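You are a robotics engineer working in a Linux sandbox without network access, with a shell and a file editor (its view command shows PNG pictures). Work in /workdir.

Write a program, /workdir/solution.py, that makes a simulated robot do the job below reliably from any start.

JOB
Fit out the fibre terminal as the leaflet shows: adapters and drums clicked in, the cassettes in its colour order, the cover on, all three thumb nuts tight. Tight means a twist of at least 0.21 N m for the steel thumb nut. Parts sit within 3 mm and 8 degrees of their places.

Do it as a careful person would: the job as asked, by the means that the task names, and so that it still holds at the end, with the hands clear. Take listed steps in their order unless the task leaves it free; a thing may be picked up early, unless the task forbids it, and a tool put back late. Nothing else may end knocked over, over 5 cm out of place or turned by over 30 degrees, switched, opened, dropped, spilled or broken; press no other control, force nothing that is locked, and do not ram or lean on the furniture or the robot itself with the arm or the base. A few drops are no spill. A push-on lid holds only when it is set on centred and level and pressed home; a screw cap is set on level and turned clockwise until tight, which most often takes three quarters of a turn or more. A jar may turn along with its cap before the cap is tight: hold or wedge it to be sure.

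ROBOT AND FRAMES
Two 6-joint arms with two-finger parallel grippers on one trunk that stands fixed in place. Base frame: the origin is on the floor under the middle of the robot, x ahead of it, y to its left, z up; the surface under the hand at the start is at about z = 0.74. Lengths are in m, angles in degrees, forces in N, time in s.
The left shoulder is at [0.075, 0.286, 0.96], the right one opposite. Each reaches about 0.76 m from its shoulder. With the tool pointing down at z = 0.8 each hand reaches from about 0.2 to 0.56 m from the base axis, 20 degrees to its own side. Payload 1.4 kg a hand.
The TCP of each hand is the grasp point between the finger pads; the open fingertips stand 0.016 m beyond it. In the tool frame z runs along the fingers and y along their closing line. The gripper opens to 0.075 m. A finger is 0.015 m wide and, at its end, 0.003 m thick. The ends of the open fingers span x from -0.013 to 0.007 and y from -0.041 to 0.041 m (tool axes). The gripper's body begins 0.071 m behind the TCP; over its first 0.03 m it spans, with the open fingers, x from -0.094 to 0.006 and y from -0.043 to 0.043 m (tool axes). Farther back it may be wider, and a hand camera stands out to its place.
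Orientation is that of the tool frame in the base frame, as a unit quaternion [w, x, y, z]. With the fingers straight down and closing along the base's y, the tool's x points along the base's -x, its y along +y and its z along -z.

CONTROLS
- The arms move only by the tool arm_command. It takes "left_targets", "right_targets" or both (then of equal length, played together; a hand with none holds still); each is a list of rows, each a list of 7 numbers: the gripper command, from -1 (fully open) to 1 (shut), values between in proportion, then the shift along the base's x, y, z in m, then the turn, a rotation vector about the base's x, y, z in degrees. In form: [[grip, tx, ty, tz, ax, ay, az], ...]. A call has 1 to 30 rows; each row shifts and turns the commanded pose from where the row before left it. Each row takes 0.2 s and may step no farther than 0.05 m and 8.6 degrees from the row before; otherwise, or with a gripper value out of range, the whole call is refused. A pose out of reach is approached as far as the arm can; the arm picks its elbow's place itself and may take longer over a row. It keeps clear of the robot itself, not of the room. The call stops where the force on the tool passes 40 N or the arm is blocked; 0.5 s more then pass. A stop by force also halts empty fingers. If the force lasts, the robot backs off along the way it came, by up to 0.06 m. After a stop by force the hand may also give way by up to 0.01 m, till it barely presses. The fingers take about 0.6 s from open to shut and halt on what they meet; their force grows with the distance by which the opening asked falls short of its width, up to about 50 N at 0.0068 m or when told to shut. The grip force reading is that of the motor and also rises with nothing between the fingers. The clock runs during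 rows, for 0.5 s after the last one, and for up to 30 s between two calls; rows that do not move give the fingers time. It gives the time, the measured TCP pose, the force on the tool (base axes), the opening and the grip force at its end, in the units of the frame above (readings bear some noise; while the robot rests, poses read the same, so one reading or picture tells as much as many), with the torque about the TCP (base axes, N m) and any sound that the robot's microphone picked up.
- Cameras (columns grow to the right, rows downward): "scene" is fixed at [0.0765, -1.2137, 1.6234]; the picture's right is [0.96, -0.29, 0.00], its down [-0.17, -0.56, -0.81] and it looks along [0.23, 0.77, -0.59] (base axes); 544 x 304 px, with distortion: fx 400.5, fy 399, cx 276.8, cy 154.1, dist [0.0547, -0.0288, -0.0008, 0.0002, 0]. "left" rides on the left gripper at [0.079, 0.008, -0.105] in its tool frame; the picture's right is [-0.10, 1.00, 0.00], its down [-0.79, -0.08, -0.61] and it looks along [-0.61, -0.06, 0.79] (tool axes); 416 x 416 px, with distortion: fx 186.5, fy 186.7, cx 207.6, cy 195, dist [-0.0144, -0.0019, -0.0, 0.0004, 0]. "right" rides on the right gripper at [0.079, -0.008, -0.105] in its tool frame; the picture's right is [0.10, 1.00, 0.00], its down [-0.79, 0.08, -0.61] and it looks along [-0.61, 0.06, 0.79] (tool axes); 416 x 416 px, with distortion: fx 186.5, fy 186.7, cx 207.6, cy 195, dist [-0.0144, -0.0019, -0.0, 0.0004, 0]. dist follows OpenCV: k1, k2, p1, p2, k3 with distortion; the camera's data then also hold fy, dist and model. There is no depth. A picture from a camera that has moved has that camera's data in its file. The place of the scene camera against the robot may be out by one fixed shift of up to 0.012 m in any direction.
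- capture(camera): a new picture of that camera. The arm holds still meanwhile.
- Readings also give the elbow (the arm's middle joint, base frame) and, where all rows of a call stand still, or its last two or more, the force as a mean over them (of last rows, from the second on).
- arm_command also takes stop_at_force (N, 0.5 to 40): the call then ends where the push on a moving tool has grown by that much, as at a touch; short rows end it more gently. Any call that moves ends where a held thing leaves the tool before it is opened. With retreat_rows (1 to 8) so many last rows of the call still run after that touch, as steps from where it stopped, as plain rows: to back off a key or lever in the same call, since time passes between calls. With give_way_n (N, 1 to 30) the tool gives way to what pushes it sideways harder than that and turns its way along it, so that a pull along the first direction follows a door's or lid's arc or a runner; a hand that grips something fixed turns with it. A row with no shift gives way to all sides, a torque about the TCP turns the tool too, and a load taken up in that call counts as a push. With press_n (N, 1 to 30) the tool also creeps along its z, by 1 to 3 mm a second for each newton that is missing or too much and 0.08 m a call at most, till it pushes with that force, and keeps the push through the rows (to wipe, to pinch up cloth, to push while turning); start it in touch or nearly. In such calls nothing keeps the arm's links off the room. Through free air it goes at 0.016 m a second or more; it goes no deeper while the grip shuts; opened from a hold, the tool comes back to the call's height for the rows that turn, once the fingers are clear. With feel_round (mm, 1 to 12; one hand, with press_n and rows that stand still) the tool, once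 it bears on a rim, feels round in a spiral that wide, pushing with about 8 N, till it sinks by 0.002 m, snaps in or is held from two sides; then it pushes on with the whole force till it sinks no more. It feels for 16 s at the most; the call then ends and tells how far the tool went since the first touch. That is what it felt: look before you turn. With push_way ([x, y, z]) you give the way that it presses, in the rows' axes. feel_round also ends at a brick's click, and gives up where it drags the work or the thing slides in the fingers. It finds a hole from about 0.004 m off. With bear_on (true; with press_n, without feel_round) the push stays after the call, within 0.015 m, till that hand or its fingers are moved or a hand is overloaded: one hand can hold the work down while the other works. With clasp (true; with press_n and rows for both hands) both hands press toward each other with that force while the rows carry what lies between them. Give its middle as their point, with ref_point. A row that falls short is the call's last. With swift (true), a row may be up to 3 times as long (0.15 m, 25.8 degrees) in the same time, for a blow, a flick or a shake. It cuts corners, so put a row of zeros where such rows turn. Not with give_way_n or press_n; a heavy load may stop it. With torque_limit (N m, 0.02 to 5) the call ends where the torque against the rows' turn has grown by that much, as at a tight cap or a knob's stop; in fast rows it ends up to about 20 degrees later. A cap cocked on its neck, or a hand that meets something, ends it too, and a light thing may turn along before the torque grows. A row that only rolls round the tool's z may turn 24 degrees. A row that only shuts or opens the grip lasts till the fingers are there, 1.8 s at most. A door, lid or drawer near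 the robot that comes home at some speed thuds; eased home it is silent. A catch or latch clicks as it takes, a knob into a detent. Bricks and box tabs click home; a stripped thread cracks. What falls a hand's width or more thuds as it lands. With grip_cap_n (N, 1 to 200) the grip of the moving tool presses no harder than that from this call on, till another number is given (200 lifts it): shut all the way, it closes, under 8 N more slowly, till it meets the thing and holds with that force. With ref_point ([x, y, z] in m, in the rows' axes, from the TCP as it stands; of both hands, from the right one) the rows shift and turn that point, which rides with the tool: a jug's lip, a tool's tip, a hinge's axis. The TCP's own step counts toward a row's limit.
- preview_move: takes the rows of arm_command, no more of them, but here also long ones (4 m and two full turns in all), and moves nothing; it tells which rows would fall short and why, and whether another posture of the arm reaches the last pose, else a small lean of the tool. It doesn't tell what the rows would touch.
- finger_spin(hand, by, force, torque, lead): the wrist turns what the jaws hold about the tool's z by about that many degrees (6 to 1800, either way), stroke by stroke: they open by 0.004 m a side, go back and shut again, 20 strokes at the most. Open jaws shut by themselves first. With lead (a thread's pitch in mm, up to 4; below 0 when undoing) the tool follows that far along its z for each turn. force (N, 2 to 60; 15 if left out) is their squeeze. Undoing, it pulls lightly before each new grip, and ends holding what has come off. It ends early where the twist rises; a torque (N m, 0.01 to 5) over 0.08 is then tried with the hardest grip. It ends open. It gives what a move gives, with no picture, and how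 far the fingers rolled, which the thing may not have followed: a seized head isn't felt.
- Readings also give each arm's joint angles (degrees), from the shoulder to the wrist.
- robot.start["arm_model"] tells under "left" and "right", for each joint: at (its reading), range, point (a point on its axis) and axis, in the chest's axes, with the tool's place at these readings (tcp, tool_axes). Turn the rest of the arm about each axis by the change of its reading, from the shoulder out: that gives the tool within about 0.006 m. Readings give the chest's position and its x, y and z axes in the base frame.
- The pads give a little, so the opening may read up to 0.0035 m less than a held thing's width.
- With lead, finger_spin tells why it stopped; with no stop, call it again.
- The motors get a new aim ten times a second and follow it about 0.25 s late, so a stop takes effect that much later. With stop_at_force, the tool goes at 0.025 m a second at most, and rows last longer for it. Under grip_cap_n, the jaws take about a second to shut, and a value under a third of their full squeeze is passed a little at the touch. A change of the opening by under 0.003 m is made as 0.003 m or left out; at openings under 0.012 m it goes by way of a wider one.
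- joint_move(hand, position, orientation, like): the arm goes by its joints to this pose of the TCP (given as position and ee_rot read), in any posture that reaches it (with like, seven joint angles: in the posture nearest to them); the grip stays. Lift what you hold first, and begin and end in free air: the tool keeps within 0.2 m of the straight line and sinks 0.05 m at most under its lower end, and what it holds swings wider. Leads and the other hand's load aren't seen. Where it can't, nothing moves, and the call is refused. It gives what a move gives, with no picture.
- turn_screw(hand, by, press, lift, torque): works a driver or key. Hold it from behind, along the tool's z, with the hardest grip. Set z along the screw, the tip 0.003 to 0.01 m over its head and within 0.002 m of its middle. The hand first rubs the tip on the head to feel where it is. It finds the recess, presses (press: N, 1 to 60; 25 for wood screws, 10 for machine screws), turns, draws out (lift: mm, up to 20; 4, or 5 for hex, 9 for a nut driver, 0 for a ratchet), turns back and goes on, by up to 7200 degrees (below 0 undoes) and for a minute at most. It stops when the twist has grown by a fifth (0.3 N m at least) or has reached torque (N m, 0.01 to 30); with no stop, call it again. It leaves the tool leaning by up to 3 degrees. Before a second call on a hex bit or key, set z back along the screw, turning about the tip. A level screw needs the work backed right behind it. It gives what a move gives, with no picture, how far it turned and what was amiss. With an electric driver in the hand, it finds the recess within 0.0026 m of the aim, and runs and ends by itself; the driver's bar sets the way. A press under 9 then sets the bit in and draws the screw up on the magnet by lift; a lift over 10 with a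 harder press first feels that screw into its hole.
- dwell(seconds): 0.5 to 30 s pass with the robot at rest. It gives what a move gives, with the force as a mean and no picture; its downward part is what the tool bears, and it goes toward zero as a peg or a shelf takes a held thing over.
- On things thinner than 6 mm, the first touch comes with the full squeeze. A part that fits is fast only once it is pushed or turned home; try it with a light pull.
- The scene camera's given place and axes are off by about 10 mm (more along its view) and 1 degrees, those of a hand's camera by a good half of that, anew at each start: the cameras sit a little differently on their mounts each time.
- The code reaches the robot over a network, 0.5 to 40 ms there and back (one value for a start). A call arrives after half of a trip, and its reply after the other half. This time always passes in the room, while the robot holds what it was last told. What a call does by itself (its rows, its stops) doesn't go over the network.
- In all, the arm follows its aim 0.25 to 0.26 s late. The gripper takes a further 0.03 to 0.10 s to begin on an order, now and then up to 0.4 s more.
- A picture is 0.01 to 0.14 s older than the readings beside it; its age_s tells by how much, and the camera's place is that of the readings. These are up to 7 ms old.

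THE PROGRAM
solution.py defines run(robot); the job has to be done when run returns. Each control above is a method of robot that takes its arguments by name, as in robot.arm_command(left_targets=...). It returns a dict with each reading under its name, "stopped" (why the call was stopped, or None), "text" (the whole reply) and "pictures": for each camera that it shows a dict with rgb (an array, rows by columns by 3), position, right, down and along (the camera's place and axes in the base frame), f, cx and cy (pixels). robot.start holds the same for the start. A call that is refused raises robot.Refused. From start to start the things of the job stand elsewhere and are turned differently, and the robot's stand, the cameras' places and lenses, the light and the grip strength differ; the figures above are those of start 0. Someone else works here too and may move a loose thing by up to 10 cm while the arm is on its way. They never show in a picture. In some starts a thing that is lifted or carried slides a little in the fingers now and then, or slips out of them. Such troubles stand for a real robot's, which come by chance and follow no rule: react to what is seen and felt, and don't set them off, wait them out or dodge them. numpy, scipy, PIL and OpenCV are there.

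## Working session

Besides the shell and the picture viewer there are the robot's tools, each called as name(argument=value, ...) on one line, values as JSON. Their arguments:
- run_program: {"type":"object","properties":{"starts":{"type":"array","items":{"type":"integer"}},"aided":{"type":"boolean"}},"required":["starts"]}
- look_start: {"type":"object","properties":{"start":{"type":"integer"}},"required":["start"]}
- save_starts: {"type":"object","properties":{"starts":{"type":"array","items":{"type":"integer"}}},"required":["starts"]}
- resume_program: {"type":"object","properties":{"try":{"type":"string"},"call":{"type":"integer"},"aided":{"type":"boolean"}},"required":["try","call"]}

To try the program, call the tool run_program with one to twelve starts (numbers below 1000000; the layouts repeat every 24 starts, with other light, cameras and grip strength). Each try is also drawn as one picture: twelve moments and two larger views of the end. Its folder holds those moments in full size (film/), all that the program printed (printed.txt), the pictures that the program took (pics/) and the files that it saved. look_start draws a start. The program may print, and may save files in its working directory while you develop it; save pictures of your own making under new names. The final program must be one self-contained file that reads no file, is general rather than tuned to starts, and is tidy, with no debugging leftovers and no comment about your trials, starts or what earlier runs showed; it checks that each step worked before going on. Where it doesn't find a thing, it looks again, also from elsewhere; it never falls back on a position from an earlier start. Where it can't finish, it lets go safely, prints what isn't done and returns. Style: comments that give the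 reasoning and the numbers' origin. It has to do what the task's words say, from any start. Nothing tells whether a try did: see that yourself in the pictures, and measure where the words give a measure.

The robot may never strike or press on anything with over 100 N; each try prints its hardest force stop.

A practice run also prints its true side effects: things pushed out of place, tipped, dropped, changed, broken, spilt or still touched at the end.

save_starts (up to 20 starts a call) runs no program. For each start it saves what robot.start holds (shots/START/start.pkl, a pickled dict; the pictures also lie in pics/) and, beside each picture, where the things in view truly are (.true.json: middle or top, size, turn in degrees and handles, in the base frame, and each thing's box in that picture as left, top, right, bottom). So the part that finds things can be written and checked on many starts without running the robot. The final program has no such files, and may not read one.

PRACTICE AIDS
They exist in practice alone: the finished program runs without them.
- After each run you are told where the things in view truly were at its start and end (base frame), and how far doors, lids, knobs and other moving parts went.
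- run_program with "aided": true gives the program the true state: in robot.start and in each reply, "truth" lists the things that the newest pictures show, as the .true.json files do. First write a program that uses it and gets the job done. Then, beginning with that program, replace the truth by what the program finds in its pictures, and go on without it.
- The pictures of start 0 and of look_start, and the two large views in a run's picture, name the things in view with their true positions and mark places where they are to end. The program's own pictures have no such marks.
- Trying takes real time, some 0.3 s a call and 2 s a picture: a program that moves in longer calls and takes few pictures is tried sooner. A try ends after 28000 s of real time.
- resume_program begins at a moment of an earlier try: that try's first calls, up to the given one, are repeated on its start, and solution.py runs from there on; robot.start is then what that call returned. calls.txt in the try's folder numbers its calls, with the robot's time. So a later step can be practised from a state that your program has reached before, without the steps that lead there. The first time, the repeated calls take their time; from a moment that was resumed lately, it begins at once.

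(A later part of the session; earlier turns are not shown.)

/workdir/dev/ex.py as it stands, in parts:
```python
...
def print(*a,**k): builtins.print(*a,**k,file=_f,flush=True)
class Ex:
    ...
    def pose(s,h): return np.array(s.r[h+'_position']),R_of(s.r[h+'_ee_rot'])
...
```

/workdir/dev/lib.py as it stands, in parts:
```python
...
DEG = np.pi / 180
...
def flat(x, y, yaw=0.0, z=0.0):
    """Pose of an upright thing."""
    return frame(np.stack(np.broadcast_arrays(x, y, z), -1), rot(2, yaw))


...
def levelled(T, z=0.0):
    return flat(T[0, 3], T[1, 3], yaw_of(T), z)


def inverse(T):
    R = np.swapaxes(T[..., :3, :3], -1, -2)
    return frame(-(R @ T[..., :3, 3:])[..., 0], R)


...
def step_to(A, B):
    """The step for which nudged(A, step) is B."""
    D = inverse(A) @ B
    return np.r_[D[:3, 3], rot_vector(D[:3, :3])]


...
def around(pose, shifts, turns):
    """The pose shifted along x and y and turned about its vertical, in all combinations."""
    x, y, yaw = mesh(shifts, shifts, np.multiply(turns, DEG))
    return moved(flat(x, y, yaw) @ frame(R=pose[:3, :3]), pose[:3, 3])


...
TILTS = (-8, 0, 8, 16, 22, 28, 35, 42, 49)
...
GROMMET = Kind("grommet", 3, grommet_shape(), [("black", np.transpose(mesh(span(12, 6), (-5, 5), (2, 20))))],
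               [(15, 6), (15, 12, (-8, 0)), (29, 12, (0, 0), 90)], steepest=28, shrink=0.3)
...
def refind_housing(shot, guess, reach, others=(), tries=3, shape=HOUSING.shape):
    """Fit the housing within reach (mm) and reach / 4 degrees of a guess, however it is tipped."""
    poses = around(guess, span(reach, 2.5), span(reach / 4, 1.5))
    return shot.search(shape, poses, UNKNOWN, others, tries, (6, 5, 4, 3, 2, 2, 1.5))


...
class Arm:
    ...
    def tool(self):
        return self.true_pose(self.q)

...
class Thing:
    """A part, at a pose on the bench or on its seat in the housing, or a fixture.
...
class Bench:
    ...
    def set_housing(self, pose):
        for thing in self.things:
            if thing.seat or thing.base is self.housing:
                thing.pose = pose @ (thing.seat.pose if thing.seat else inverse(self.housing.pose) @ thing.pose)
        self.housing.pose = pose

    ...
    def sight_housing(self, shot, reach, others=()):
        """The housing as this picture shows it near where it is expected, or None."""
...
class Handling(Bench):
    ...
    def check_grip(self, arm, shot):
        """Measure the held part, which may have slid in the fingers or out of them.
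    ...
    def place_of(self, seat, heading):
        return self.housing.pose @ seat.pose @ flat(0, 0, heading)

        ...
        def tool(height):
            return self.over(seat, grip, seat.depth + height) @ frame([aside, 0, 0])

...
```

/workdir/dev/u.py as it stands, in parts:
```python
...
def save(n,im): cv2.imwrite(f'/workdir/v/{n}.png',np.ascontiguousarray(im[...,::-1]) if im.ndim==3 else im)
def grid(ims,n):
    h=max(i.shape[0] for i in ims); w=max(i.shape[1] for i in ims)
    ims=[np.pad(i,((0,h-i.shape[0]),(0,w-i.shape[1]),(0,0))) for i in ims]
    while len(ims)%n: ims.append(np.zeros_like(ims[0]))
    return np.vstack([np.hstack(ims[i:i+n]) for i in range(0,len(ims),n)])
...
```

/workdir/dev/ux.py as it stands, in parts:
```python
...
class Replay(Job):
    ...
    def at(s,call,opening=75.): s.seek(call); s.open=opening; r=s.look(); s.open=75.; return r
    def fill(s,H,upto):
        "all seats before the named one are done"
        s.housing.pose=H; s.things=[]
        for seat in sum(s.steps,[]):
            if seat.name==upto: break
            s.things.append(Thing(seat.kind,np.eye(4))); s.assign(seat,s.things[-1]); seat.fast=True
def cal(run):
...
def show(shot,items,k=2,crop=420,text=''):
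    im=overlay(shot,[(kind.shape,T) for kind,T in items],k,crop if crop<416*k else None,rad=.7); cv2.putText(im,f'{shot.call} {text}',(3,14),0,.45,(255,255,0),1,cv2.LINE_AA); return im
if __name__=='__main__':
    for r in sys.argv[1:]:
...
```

View /workdir/v/a.png

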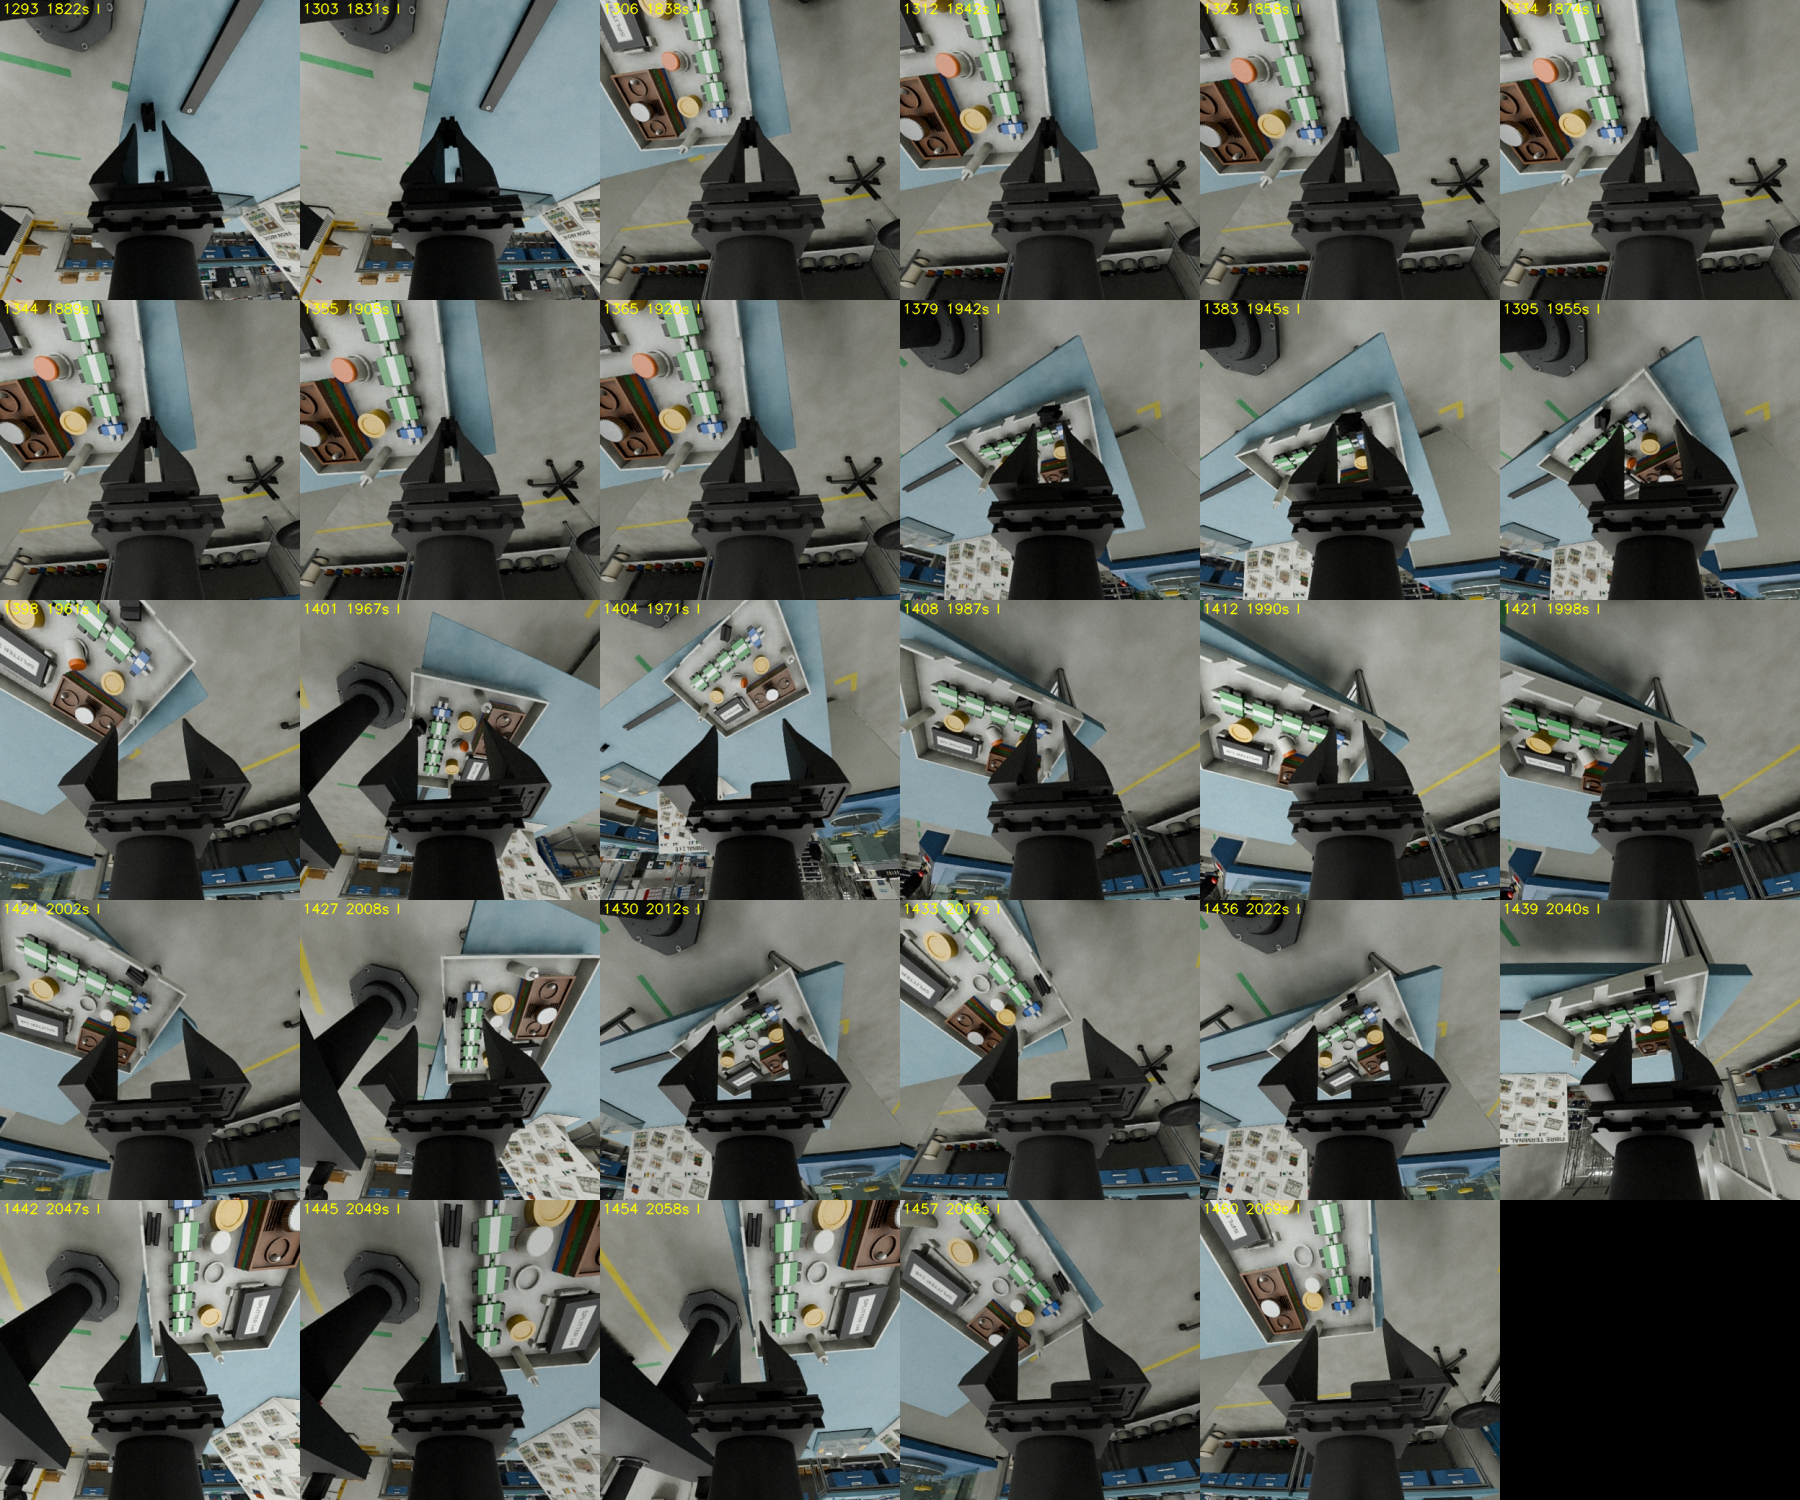

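```bash
cd /workdir/dev; python cs.py 035_start417 1640 2200 step=2 s=260 n=7 max=42; sed -n '/def fit(self, seat/,/def wiggle/p' ../src/g_hands.py; grep -n "def grommet_shape" -A14 ../src/c_parts.py; grep -n "NOTCH" ../src/c_parts.py
```

```text
37 pictures
    def fit(self, seat, grip):
        """Bring the held part to its seat, ease it into the guides, and press it home."""
        arm = grip.arm

        def height():
            return self.offset(seat, grip)[2]

        self.bring(seat, grip)
        for i, aside in enumerate(ASIDES):
            # Pictures misjudge heights by up to 3 mm, so a part that stays a little high is given credit.
            entered = max(seat.depth - 5.5, 2.5) + 0.7 * min(i, 2)
            self.land(seat, grip, aside)
            for force, sense in ((1.5, 1), (2.2, -1), (2.9, 1)):
                if height() > entered:
                    tool = self.over(seat, grip, min(height(), seat.depth) - 3) @ frame([aside, 0, 0])
                    self.wiggle(arm, tool, force, sense)
                    DEV('wiggled', DEV.six(self.offset(seat, grip)))  #dbg
            if height() <= entered:
                # So far down, a part is either in its guides or 9 mm or more beside them.
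                self.observe(arm, 2.5)
                DEV('inside', DEV.six(self.offset(seat, grip)))  #dbg
                if height() <= entered + 1.5 and np.hypot(*self.offset(seat, grip)[:2]) < 6.5:
                    break
        else:
            raise Trouble(f"the {seat.name} does not enter its guides")
        # The guides now tell the part's place better than any picture.
        middle = apply(self.place_of(seat, grip.heading), height() * UP)
        arm.grip = inverse(arm.tool) @ frame(middle, arm.load[:3, :3])
        arm.touch(self.over(seat, grip))
        if height() > 3.5 and seat.push:
            self.wiggle(arm, self.over(seat, grip, -4), 2.5, 1)
        clicked = self.press(arm, self.over(seat, grip), seat.push)
        self.let_go(arm, seat)
        self.inspect(arm, seat)
        seat.fast = seat.fast and clicked

    def wiggle(self, arm, tool, force, sense):
48:def grommet_shape():
49-    return Shape([(-10.6, 10.6, -2.1, 2.1, 3, 22)] + mirrored((-14.2, 14.2, 2.1, 7.5, 0, 22), x=False), spacing=1)
50-
51-
52-def cover_lines():
53-    """The cover is clear, so its edges are drawn as lines that nothing of it hides."""
54-    label = np.array(rectangle(30, 8, LID + 0.3))
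55-    return np.array([*rectangle(HALF_X - 0.8, HALF_Y - 0.8, LID), *label + [0, 87.4, 0], *label - [0, 87.4, 0]])
56-
57-
58-def housing_shape():
59-    boxes, tubes = housing_solids()
60-    return Shape([(-HALF_X, HALF_X, -HALF_Y, HALF_Y, 0, FLOOR), *boxes], tubes, spacing=2.5)
61-
62-
7:RAIL_Y, STACK, CRADLE, MIDDLE_ROW, POST_X, NOTCHES = -55, (-55, 47), (62, 47), -8, 113, (-70, 0, 70)
20:    ends = [-inner_x] + [x + side for x in NOTCHES for side in (-11, 11)] + [inner_x]
224:        [Seat(f"grommet {i + 1}", GROMMET, x, WALL / 2 - HALF_Y, 11, RIM, 12) for i, x in enumerate(NOTCHES)],
```

View /workdir/v/a.png

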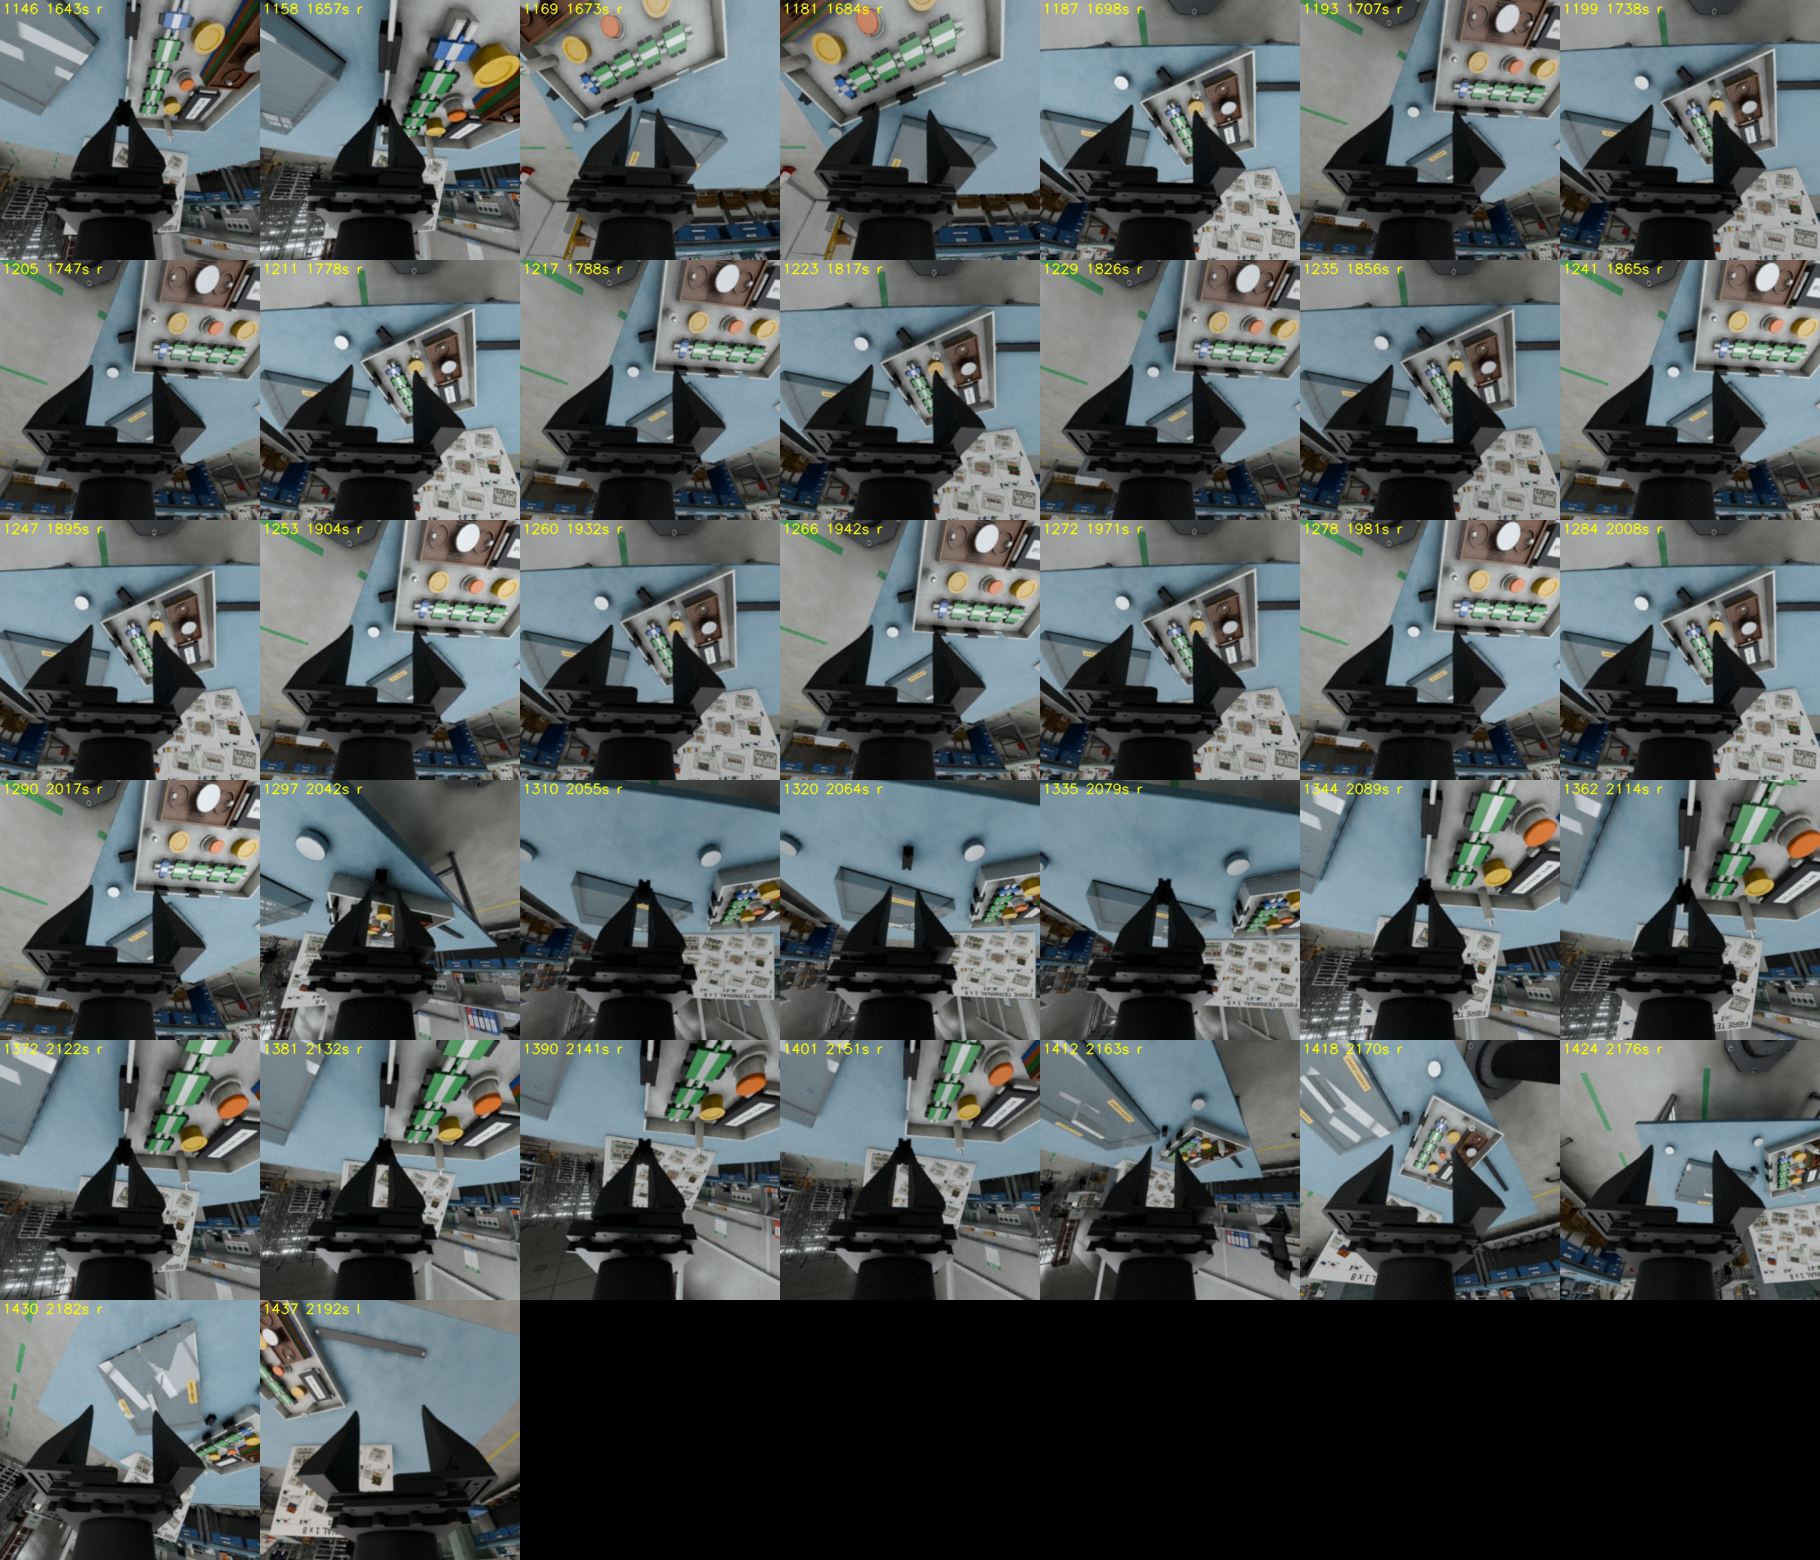

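```bash
cd /workdir/dev; python cs.py 035_start417 1660 1790 s=300 n=6 max=18; cp ../v/a.png ../v/b.png; python cs.py 035_start417 2075 2165 s=300 n=6 max=18 crop=90,40,240;  python - <<'EOF'
import cv2,numpy as np
cv2.imwrite('/workdir/v/a.png',np.vstack([cv2.imread('/workdir/v/b.png'),cv2.imread('/workdir/v/a.png')]))
EOF
```

```text
16 pictures
15 pictures
```

View /workdir/v/a.png

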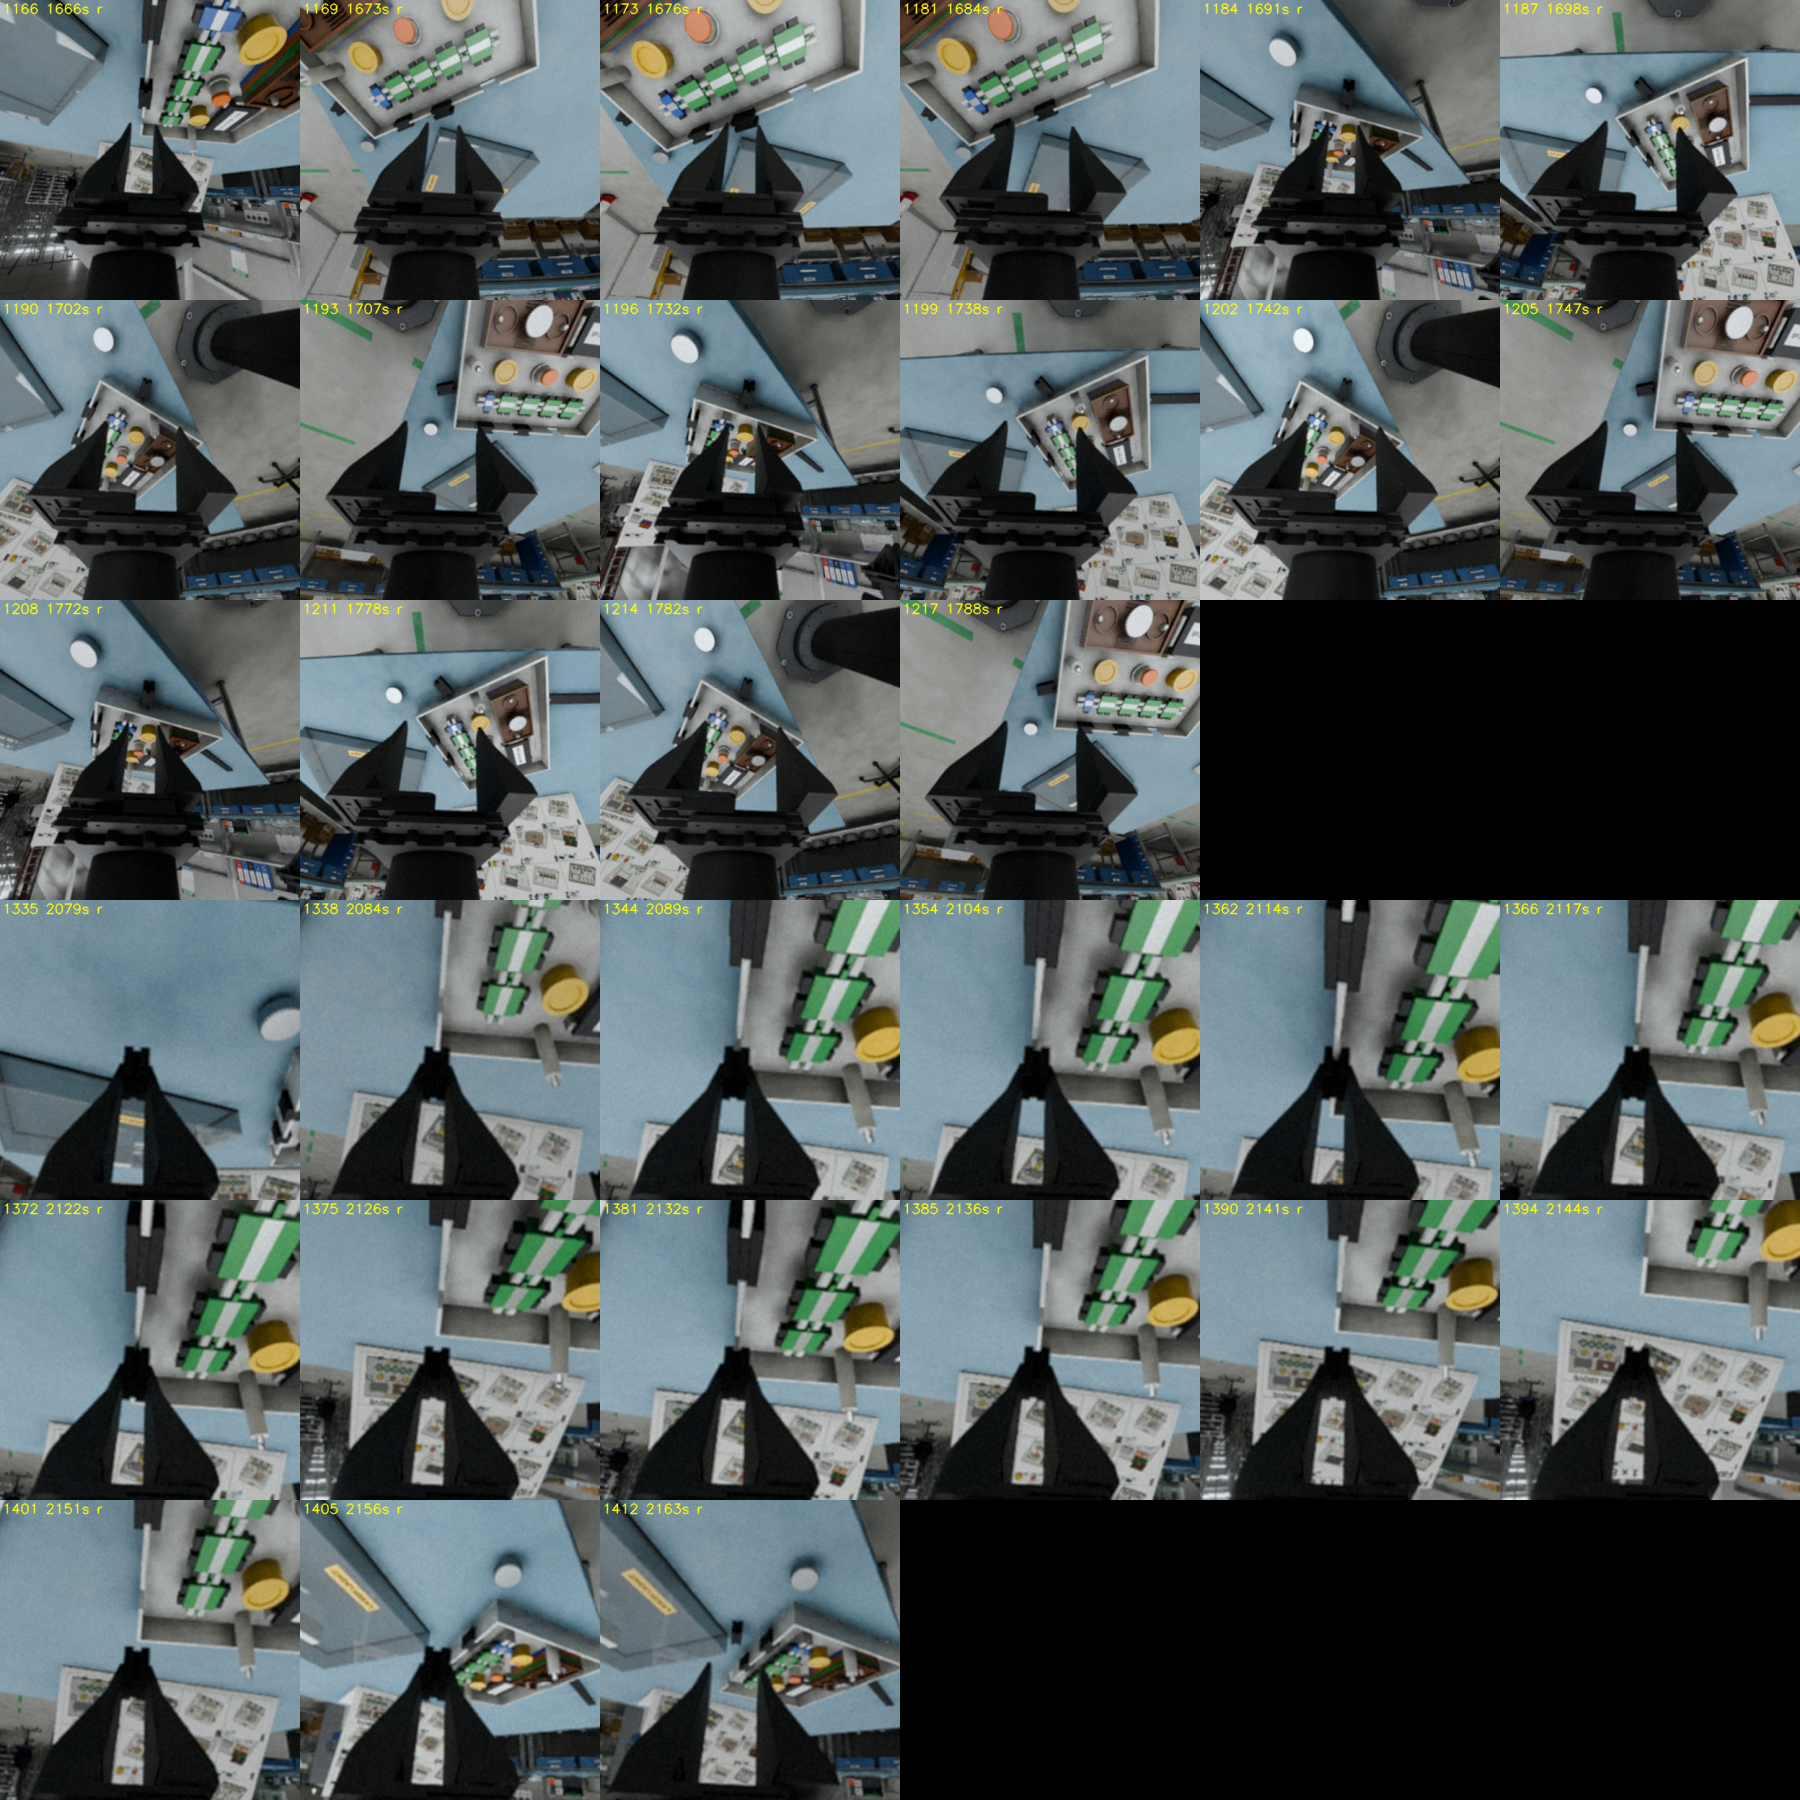

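```bash
cd /workdir/dev; export OMP_NUM_THREADS=1; export PYTHONPATH=.:$PYTHONPATH; sed -n '/^class Hold/,/^def lathed/p' ../src/c_parts.py | head -90; (python ux.py 035_start415 > /tmp/c415.txt &); python ux.py 035_start417; sleep 3; cat /tmp/c415.txt; grep -n "    def " ../src/e_arm.py; sed -n '/def settle/,/def jaws/p' ../src/e_arm.py
```

```text
class Hold:
    """A way to hold a part: across width, with the fingers ending tip above its underside.

    It has one tool pose (in the part's axes) for each heading that the part's symmetry
    makes alike. A rough hold is off the middle, or steep, and only serves to fetch the part.
    """

    def __init__(self, width, tip, tilt, headings, at=(0, 0), turn=0, rough=False):
        self.width, self.tip, self.tilt, self.turn = width, tip, tilt, turn
        self.rough = rough or tilt > 35
        R = pointing(0, tilt * DEG)
        # The middle of the pads' ends comes over the place, their lowest corner to tip.
        position = -R @ [0, 0, 11]
        position[2] = tip - (FINGERTIPS @ R.T)[:, 2].min()
        self.headings = np.multiply(headings, DEG)
        self.pose = flat(*at, turn * DEG) @ frame(position, R)
        self.poses = flat(0, 0, self.headings) @ self.pose
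        self.slack = 5  # by which the shut jaws may miss the width
        self.release = self  # the hold as which the part is put down again


class Kind:
    """A sort of thing. Its marks are points of known colour, the most telling first. Each of
    its grasps is (width, tip, place, turn), the first being the one by which it is fitted.
    Shut fingertips press it home at its button, and draw it along by one of its handles.
    The more the hand is tilted, the flatter the camera's view; tight fits bear less of that.
    Its coat gives the colour at any point of its surface, if that is not all of the first mark's.
    Between the dark fingers, its outline shows so much (mm) smaller as its shrink tells."""

    def __init__(self, name, count, shape, marks=(), grasps=(), hull=None, button=None, handles=None,
                 steepest=35, coat=None, shrink=0.0):
        self.name, self.count, self.shape, self.marks = name, count, shape, marks
        self.steepest, self.shrink = steepest, shrink
        self.coat = coat or (lambda *point: marks[0][0] if marks else "light")
        self.round = not len(shape.boxes)
        self.height, self.radius = shape.high[2], shape.radius
        self.small = bool(self.radius < 40)  # such a part is easily mistaken, for something else or as it lies
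        self.tall = self.height > 2 * shape.high[:2].min()  # such a part may tip
        self.button = np.array(button or (0, 0, self.height))
        self.handles = np.array(handles or [self.button])
        self.hull = hull or (shape if self.round else Shape([np.c_[shape.low, shape.high]], spacing=20))
        self.corners = np.array(list(itertools.product(*np.c_[shape.low, shape.high])))
        self.half = shape.high[:2]
        sides = [np.linspace(a, b, int(np.linalg.norm(np.subtract(b, a)) / 12) + 2)
                 for a, b in rectangle(*self.half, 0)]
        self.outline = circle(12) * self.radius if self.round else np.vstack(sides)
        headings = range(0, 360, 15 if self.round else 180)
        self.holds = [Hold(width, tip, tilt, headings, *place, rough=i > 0)
                      for i, (width, tip, *place) in enumerate(grasps) for tilt in TILTS]
        if self.round:  # it shoots out of fingers that end short of its middle, as steep ones easily do
            self.holds[-2:] = [Hold(hold.width, min(hold.tip, 6), hold.tilt, headings, (4, 0))
                               for hold in self.holds[-2:]]

    def skin(self):
        """Points of the surface, the normals there, and their colours."""
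        points, normals = self.shape.surface()
        return points, normals, np.array([self.coat(*point) for point in points])

    def middle(self):
        return (self.skin[0].min(0) + self.skin[0].max(0)) / 2

    def beyond(self, poses, points):
        """How far, in plan view, points lie outside the footprint at each pose."""
        local = abs(apply(inverse(poses), points)[..., :2])
        if self.round:
            return np.linalg.norm(local, axis=-1) - self.radius
        x, y = np.moveaxis(local - self.half, -1, 0)
        return np.hypot(np.maximum(x, 0), np.maximum(y, 0)) + np.minimum(np.maximum(x, y), 0)


def adapter(colour, count, half, caps):
    marks = [(colour, patch(span(half - 2, 2.2), (-11, -8, 8, 11), 9)), ("pale", patch(span(half - 2, 2.2), [0], 9)),
             ("black", patch(caps, (-16.5, 16.5), 8))]
    return Kind(colour + " adapter", count, adapter_shape(half, caps), marks,
                [(38, 0), (2 * half + 9.4, 0, (0, 0), 90)], steepest=28,
                coat=lambda x, y, z: "black" if abs(y) > 13.7 else "plain" if abs(y) < 4.25 and z > 8 else colour)


def housing():
    """It is slid by a wall: at the corners' sides, the middles, and between the notches."""
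    kind = Kind("housing", 1, housing_shape(), hull=Shape(*housing_solids(), spacing=20))
    places = [((x, HALF_Y - WALL / 2), 0) for x in (-100, -35, 35, 100)]
    places += [((HALF_X - WALL / 2, y), 90) for y in (-65, 65)]
    kind.holds = [Hold(WALL, 16, tilt, (0, 180), at, turn + flip)
                  for at, turn in places for flip in (0, 180) for tilt in (0, 16, 28)]
    return kind


diverged 10
035_start417 [575  -5  90   0   0] [ 315 -611  955  589] [384 139  89   0   0] [] [array([-0.8, -0.3,  0.5,  0.1, -2.3,  4.2]), array([ 0.6,  0.2, -0. ,  1. ,  0.9,  0.5])]
diverged 1
035_start415 [631 -73 -91   0   0] [ 366 -656 1006  538] [438  94  89   0   0] [] [array([ 0.1, -0. ,  0.7,  0.3, -1. ,  2.8]), array([-0.2, -0.2,  0.6, -0.3, -1.5,  1. ])]
20:    def __init__(self, robot, name):
40:    def read(self, reply):
55:    def true_pose(self, q):
59:    def mount(self):
64:    def tool(self):
68:    def load(self):
73:    def wrench(self):  #dbg
77:    def leeway(self, poses):
96:    def access(self, poses):
100:    def aim_for(self, pose, push=(0, 0, 0), twist=0.0):
108:    def give(self, pose, push):
113:    def take_in(self, reply):
119:    def fall_out(self, why):
123:    def check_arrival(self, within):
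128:    def play(self, aims, opening=None, stride=45, **options):
145:    def line(self, goal, down=0.0, **options):
154:    def touch(self, goal, down=3.0):
163:    def cross(self, goal, height, fence, opening=None):
170:        def column(pose):
187:    def fall_in(self):
196:    def settle(self, goal, within=(1.0, 1.0, 2.0), tries=4, **options):
207:    def catch_up(self):
213:    def jaws(self, opening, **options):
216:    def look(self, clutter):
228:    def find_fingers(self, shots):
234:        def outline(opening):
    def settle(self, goal, within=(1.0, 1.0, 2.0), tries=4, **options):
        """Move to a pose in free air and correct the aim till the readings agree with it."""
        for _ in range(tries):
            self.line(goal, **options)
            self.catch_up()
            miss = goal[:3, 3] - self.tool[:3, 3]
            if (abs(miss) < within).all():
                break
            self.trim = self.trim + 0.7 * np.clip(miss, -8, 8)
        self.check_arrival(14)

    def catch_up(self):
        """Friction holds the elbow back by a degree. From nearly straight, it lags for seconds by much more."""
        for _ in range(4):
            if abs(self.aim - self.q)[2] > 3 * DEG:
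                self.play([self.aim] * 3)

    def jaws(self, opening, **options):
```

```bash
cd /workdir/dev; export OMP_NUM_THREADS=1; export PYTHONPATH=.:$PYTHONPATH; cat > /tmp/g1.py <<'EOF'
from ux import *
import sys,time,io
def replay(run,H,seatname,calls,quiet=False,pic=True):
    j=cal(run); DEV.f=io.StringIO()
    j.fill(H,seatname); seat=next(s for s in sum(j.steps,[]) if s.name==seatname)
    s=j.at(calls[1],14.); H=max((refind_housing(s,g,25) for g in around(H,(-30,0,30),(-6,6))),key=lambda r:r[1]); print('H',DEV.xyw(H[0]),H[1]); j.fill(levelled(H[0]),seatname)
    s=j.at(calls[0],14.); arm=s.arm
    tilt=np.degrees(np.arccos(-s.tool[2,2])); hold=min(GROMMET.holds[:len(TILTS)],key=lambda h:abs(h.tilt-tilt)); print('tilt',round(tilt),hold.tilt)
    t=Thing(GROMMET,np.eye(4)); t.held=True; j.things.append(t); arm.thing,arm.hold,arm.seen,arm.grip=t,hold,None,inverse(hold.pose)
    ims=[]
    for c in calls:
        s=j.at(c,14.); DEV.f=io.StringIO(); ok=j.check_grip(arm,s)
        if c!=calls[0]:
            p=j.sight_housing(s,15,[(GROMMET.shape,arm.load)])
            if p is not None: j.set_housing(p)
        off=min((step_to(j.place_of(seat,h),arm.load) for h in (0,np.pi)),key=lambda o:abs(o[5]))
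        print(c,ok,'off',DEV.six(off),'slide',DEV.six(step_to(hold.pose@inverse(hold.pose),hold.pose@arm.grip))[[0,2,4]],'|',*[l.split('] ',1)[1] for l in DEV.f.getvalue().splitlines() if ' grip' in l])
        ims.append(show(s,[(GROMMET,arm.load)],4,300))
    return ims
if __name__=='__main__':
    ims=replay('035_start417',flat(490,-120,23*DEG),'grommet 3',(1335,1338,1344,1354,1362,1366,1372,1375,1381,1385,1390,1394))
    ims+=replay('035_start415',flat(490,330,-90*DEG),'grommet 1',(1303,1306,1312,1323,1334,1344,1355,1365))
    save('a',grid(ims,6))
EOF
python /tmp/g1.py
```

```text
H [480 -72  25  -1   0] 0.6719883889695211
tilt 21 22
1335 True off [-264.3 -111.5   21.5    0.    -0.4  -25.5] slide [-0.6 -1.4 -1.2] | grip grommet 14.0 [-0.5 -0.3 -1.8 -0.1 -7.4  0.6] 0.5 0.45 => [-0.9 -0.2 -1.4 -0.  -1.2  0. ]
1338 True off [ 0.6 -0.5 76.6  0.3 -0.2 -1.2] slide [-0.5 -1.8 -1.5] | grip grommet 14.0 [ 1.1 -0.1 -1.6 -0.1 -3.   0. ] 0.48 0.45 => [-0.  -0.  -0.4 -0.  -0.3  0. ]
1344 True off [ 0.1 -0.6 27.7  0.2 -0.3 -1. ] slide [-0.4 -2.  -1.8] | grip grommet 14.0 [ 0.7 -0.  -1.  -0.  -3.   0.1] 0.59 0.45 => [-0.  -0.  -0.2 -0.  -0.3  0. ]
1354 True off [ 0.5  2.  26.8 -0.2  0.5 -0.7] slide [-0.3 -2.1 -2. ] | grip grommet 14.0 [ 0.2 -0.  -0.2 -0.  -1.8  0. ] 0.55 0.54 => [ 0.  -0.  -0.1 -0.  -0.2  0. ]
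1362 True off [-6.5  0.3 -2.8  0.   7.2 -1. ] slide [ -3.8 -17.5   4. ] | grip grommet 14.0 [ -1.3  -0.3 -15.8  -0.1   6.4  -0.2] 0.49 0.66 => [ -1.6  -0.1 -15.5  -0.    6.   -0. ]
1366 True off [-2.5  0.9 25.  -0.3  1.5 -0.7] slide [ -3.7 -17.8   3.9] | grip grommet 14.0 [ 2.  -0.1 -1.8 -0.2 -0.8 -0.2] 0.6 0.57 => [ 0.1 -0.  -0.3 -0.  -0.1 -0. ]
1372 True off [-25.8   0.6  -3.6   0.5  22.4  -1. ] slide [-17.  -29.5  23.3] | grip grommet 14.0 [ -2.1  -0.1 -14.7  -0.3  20.5   0.1] 0.46 0.58 => [ -2.3  -0.1 -14.4  -0.   19.4   0. ]
1375 True off [13.6  0.  20.1 -0.1 -8.6 -0.9] slide [ -5.7 -41.7  14.5] | grip grommet 14.0 [  4.7   0.2 -10.7   0.2  -9.3   0.1] 0.49 0.38 => [  4.1   0.1 -10.3   0.   -8.8   0. ]
1381 True off [-26.2   0.8   3.9   0.9  15.8  -0.7] slide [-17.8 -35.9  26.9] | grip grommet 14.0 [ 0.1  0.1  3.5 -0.  13.1  0.3] 0.55 0.63 => [ 0.1  0.   3.4 -0.  12.4  0. ]
1385 True off [-30.1  -0.1   3.    1.4  18.3  -1.1] slide [-30.9 -52.9  31.2] | grip grommet 14.0 [ -9.3   0.6 -18.5   0.6   4.5   0.1] 0.44 0.58 => [ -9.2   0.3 -18.4   0.    4.3   0. ]
1390 True off [-15.4   1.8   5.3   0.    2.5  -0.6] slide [-25.5 -60.6  26.2] | grip grommet 14.0 [-0.8 -0.4 -5.3 -0.7 -5.3  1.3] 0.56 0.51 => [-0.8 -0.2 -5.3 -0.  -5.1  0. ]
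1394 True off [-15.3  -0.4  12.6   0.1   9.8  -0.7] slide [-49.1 -77.4  31.4] | grip grommet 14.0 [-17.3   0.3 -19.2   0.4   5.6  -0.3] 0.39 0.44 => [-16.7   0.2 -19.4   0.    5.3  -0. ]
H [ 507  374 -101   -3    1] 0.6718938480096501
tilt 7 8
1303 True off [508.4  74.8  25.2  -0.5   1.2  32.7] slide [2.5 4.1 0.4] | grip grommet 14.0 [ 1.1 -0.2  6.4 -0.3  2.9  0.8] 0.63 0.71 => [ 2.6 -0.2  4.1 -0.   0.4  0. ]
1306 True off [ 7.   0.9 71.6 -1.1 15.4 -0.7] slide [2.6 4.  0.2] | grip grommet 14.0 [ 1.5 -0.1 -1.6 -0.  -2.6  0.2] 0.9 0.91 => [ 0.1 -0.  -0.1 -0.  -0.3  0. ]
1312 True off [ 2.  -0.1 24.9 -0.6 14.8  0.1] slide [ 2.7  4.  -0.1] | grip grommet 14.0 [ 1.  -0.1 -1.1  0.  -2.2  0.2] 0.88 0.9 => [ 0.1 -0.  -0.1  0.  -0.2  0. ]
1323 True off [-1.  -0.  17.6 -0.9 13.9 -0.5] slide [ 2.8  3.9 -0.3] | grip grommet 14.0 [ 1.1 -0.2 -1.1  0.  -1.9  0.2] 0.82 0.85 => [ 0.1 -0.  -0.   0.  -0.2  0. ]
1334 True off [-1.2  0.4 21.  -0.4 13.8 -0.4] slide [ 2.9  3.9 -0.5] | grip grommet 14.0 [ 1.1 -0.1 -1.1 -0.  -1.7  0.1] 0.88 0.89 => [ 0.1 -0.  -0.1 -0.  -0.2  0. ]
1344 True off [ 0.7  0.  25.5  0.2 12.8 -0.5] slide [ 3.   3.9 -0.7] | grip grommet 14.0 [ 1.  -0.  -0.9  0.1 -1.7 -0.1] 0.85 0.85 => [ 0.1  0.  -0.   0.  -0.2 -0. ]
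1355 True off [-0.9  0.3 19.  -0.4 13.5 -0.2] slide [ 3.1  3.8 -0.9] | grip grommet 14.0 [ 0.9 -0.1 -1.  -0.  -1.4  0.1] 0.88 0.88 => [ 0.  -0.  -0.1 -0.  -0.2  0. ]
1365 True off [ 3.2  0.4 25.  -0.1 12.2 -0.5] slide [ 3.2  3.7 -1. ] | grip grommet 14.0 [ 0.9 -0.  -1.   0.  -1.4  0. ] 0.85 0.84 => [ 0.   0.  -0.1  0.  -0.2  0. ]
```

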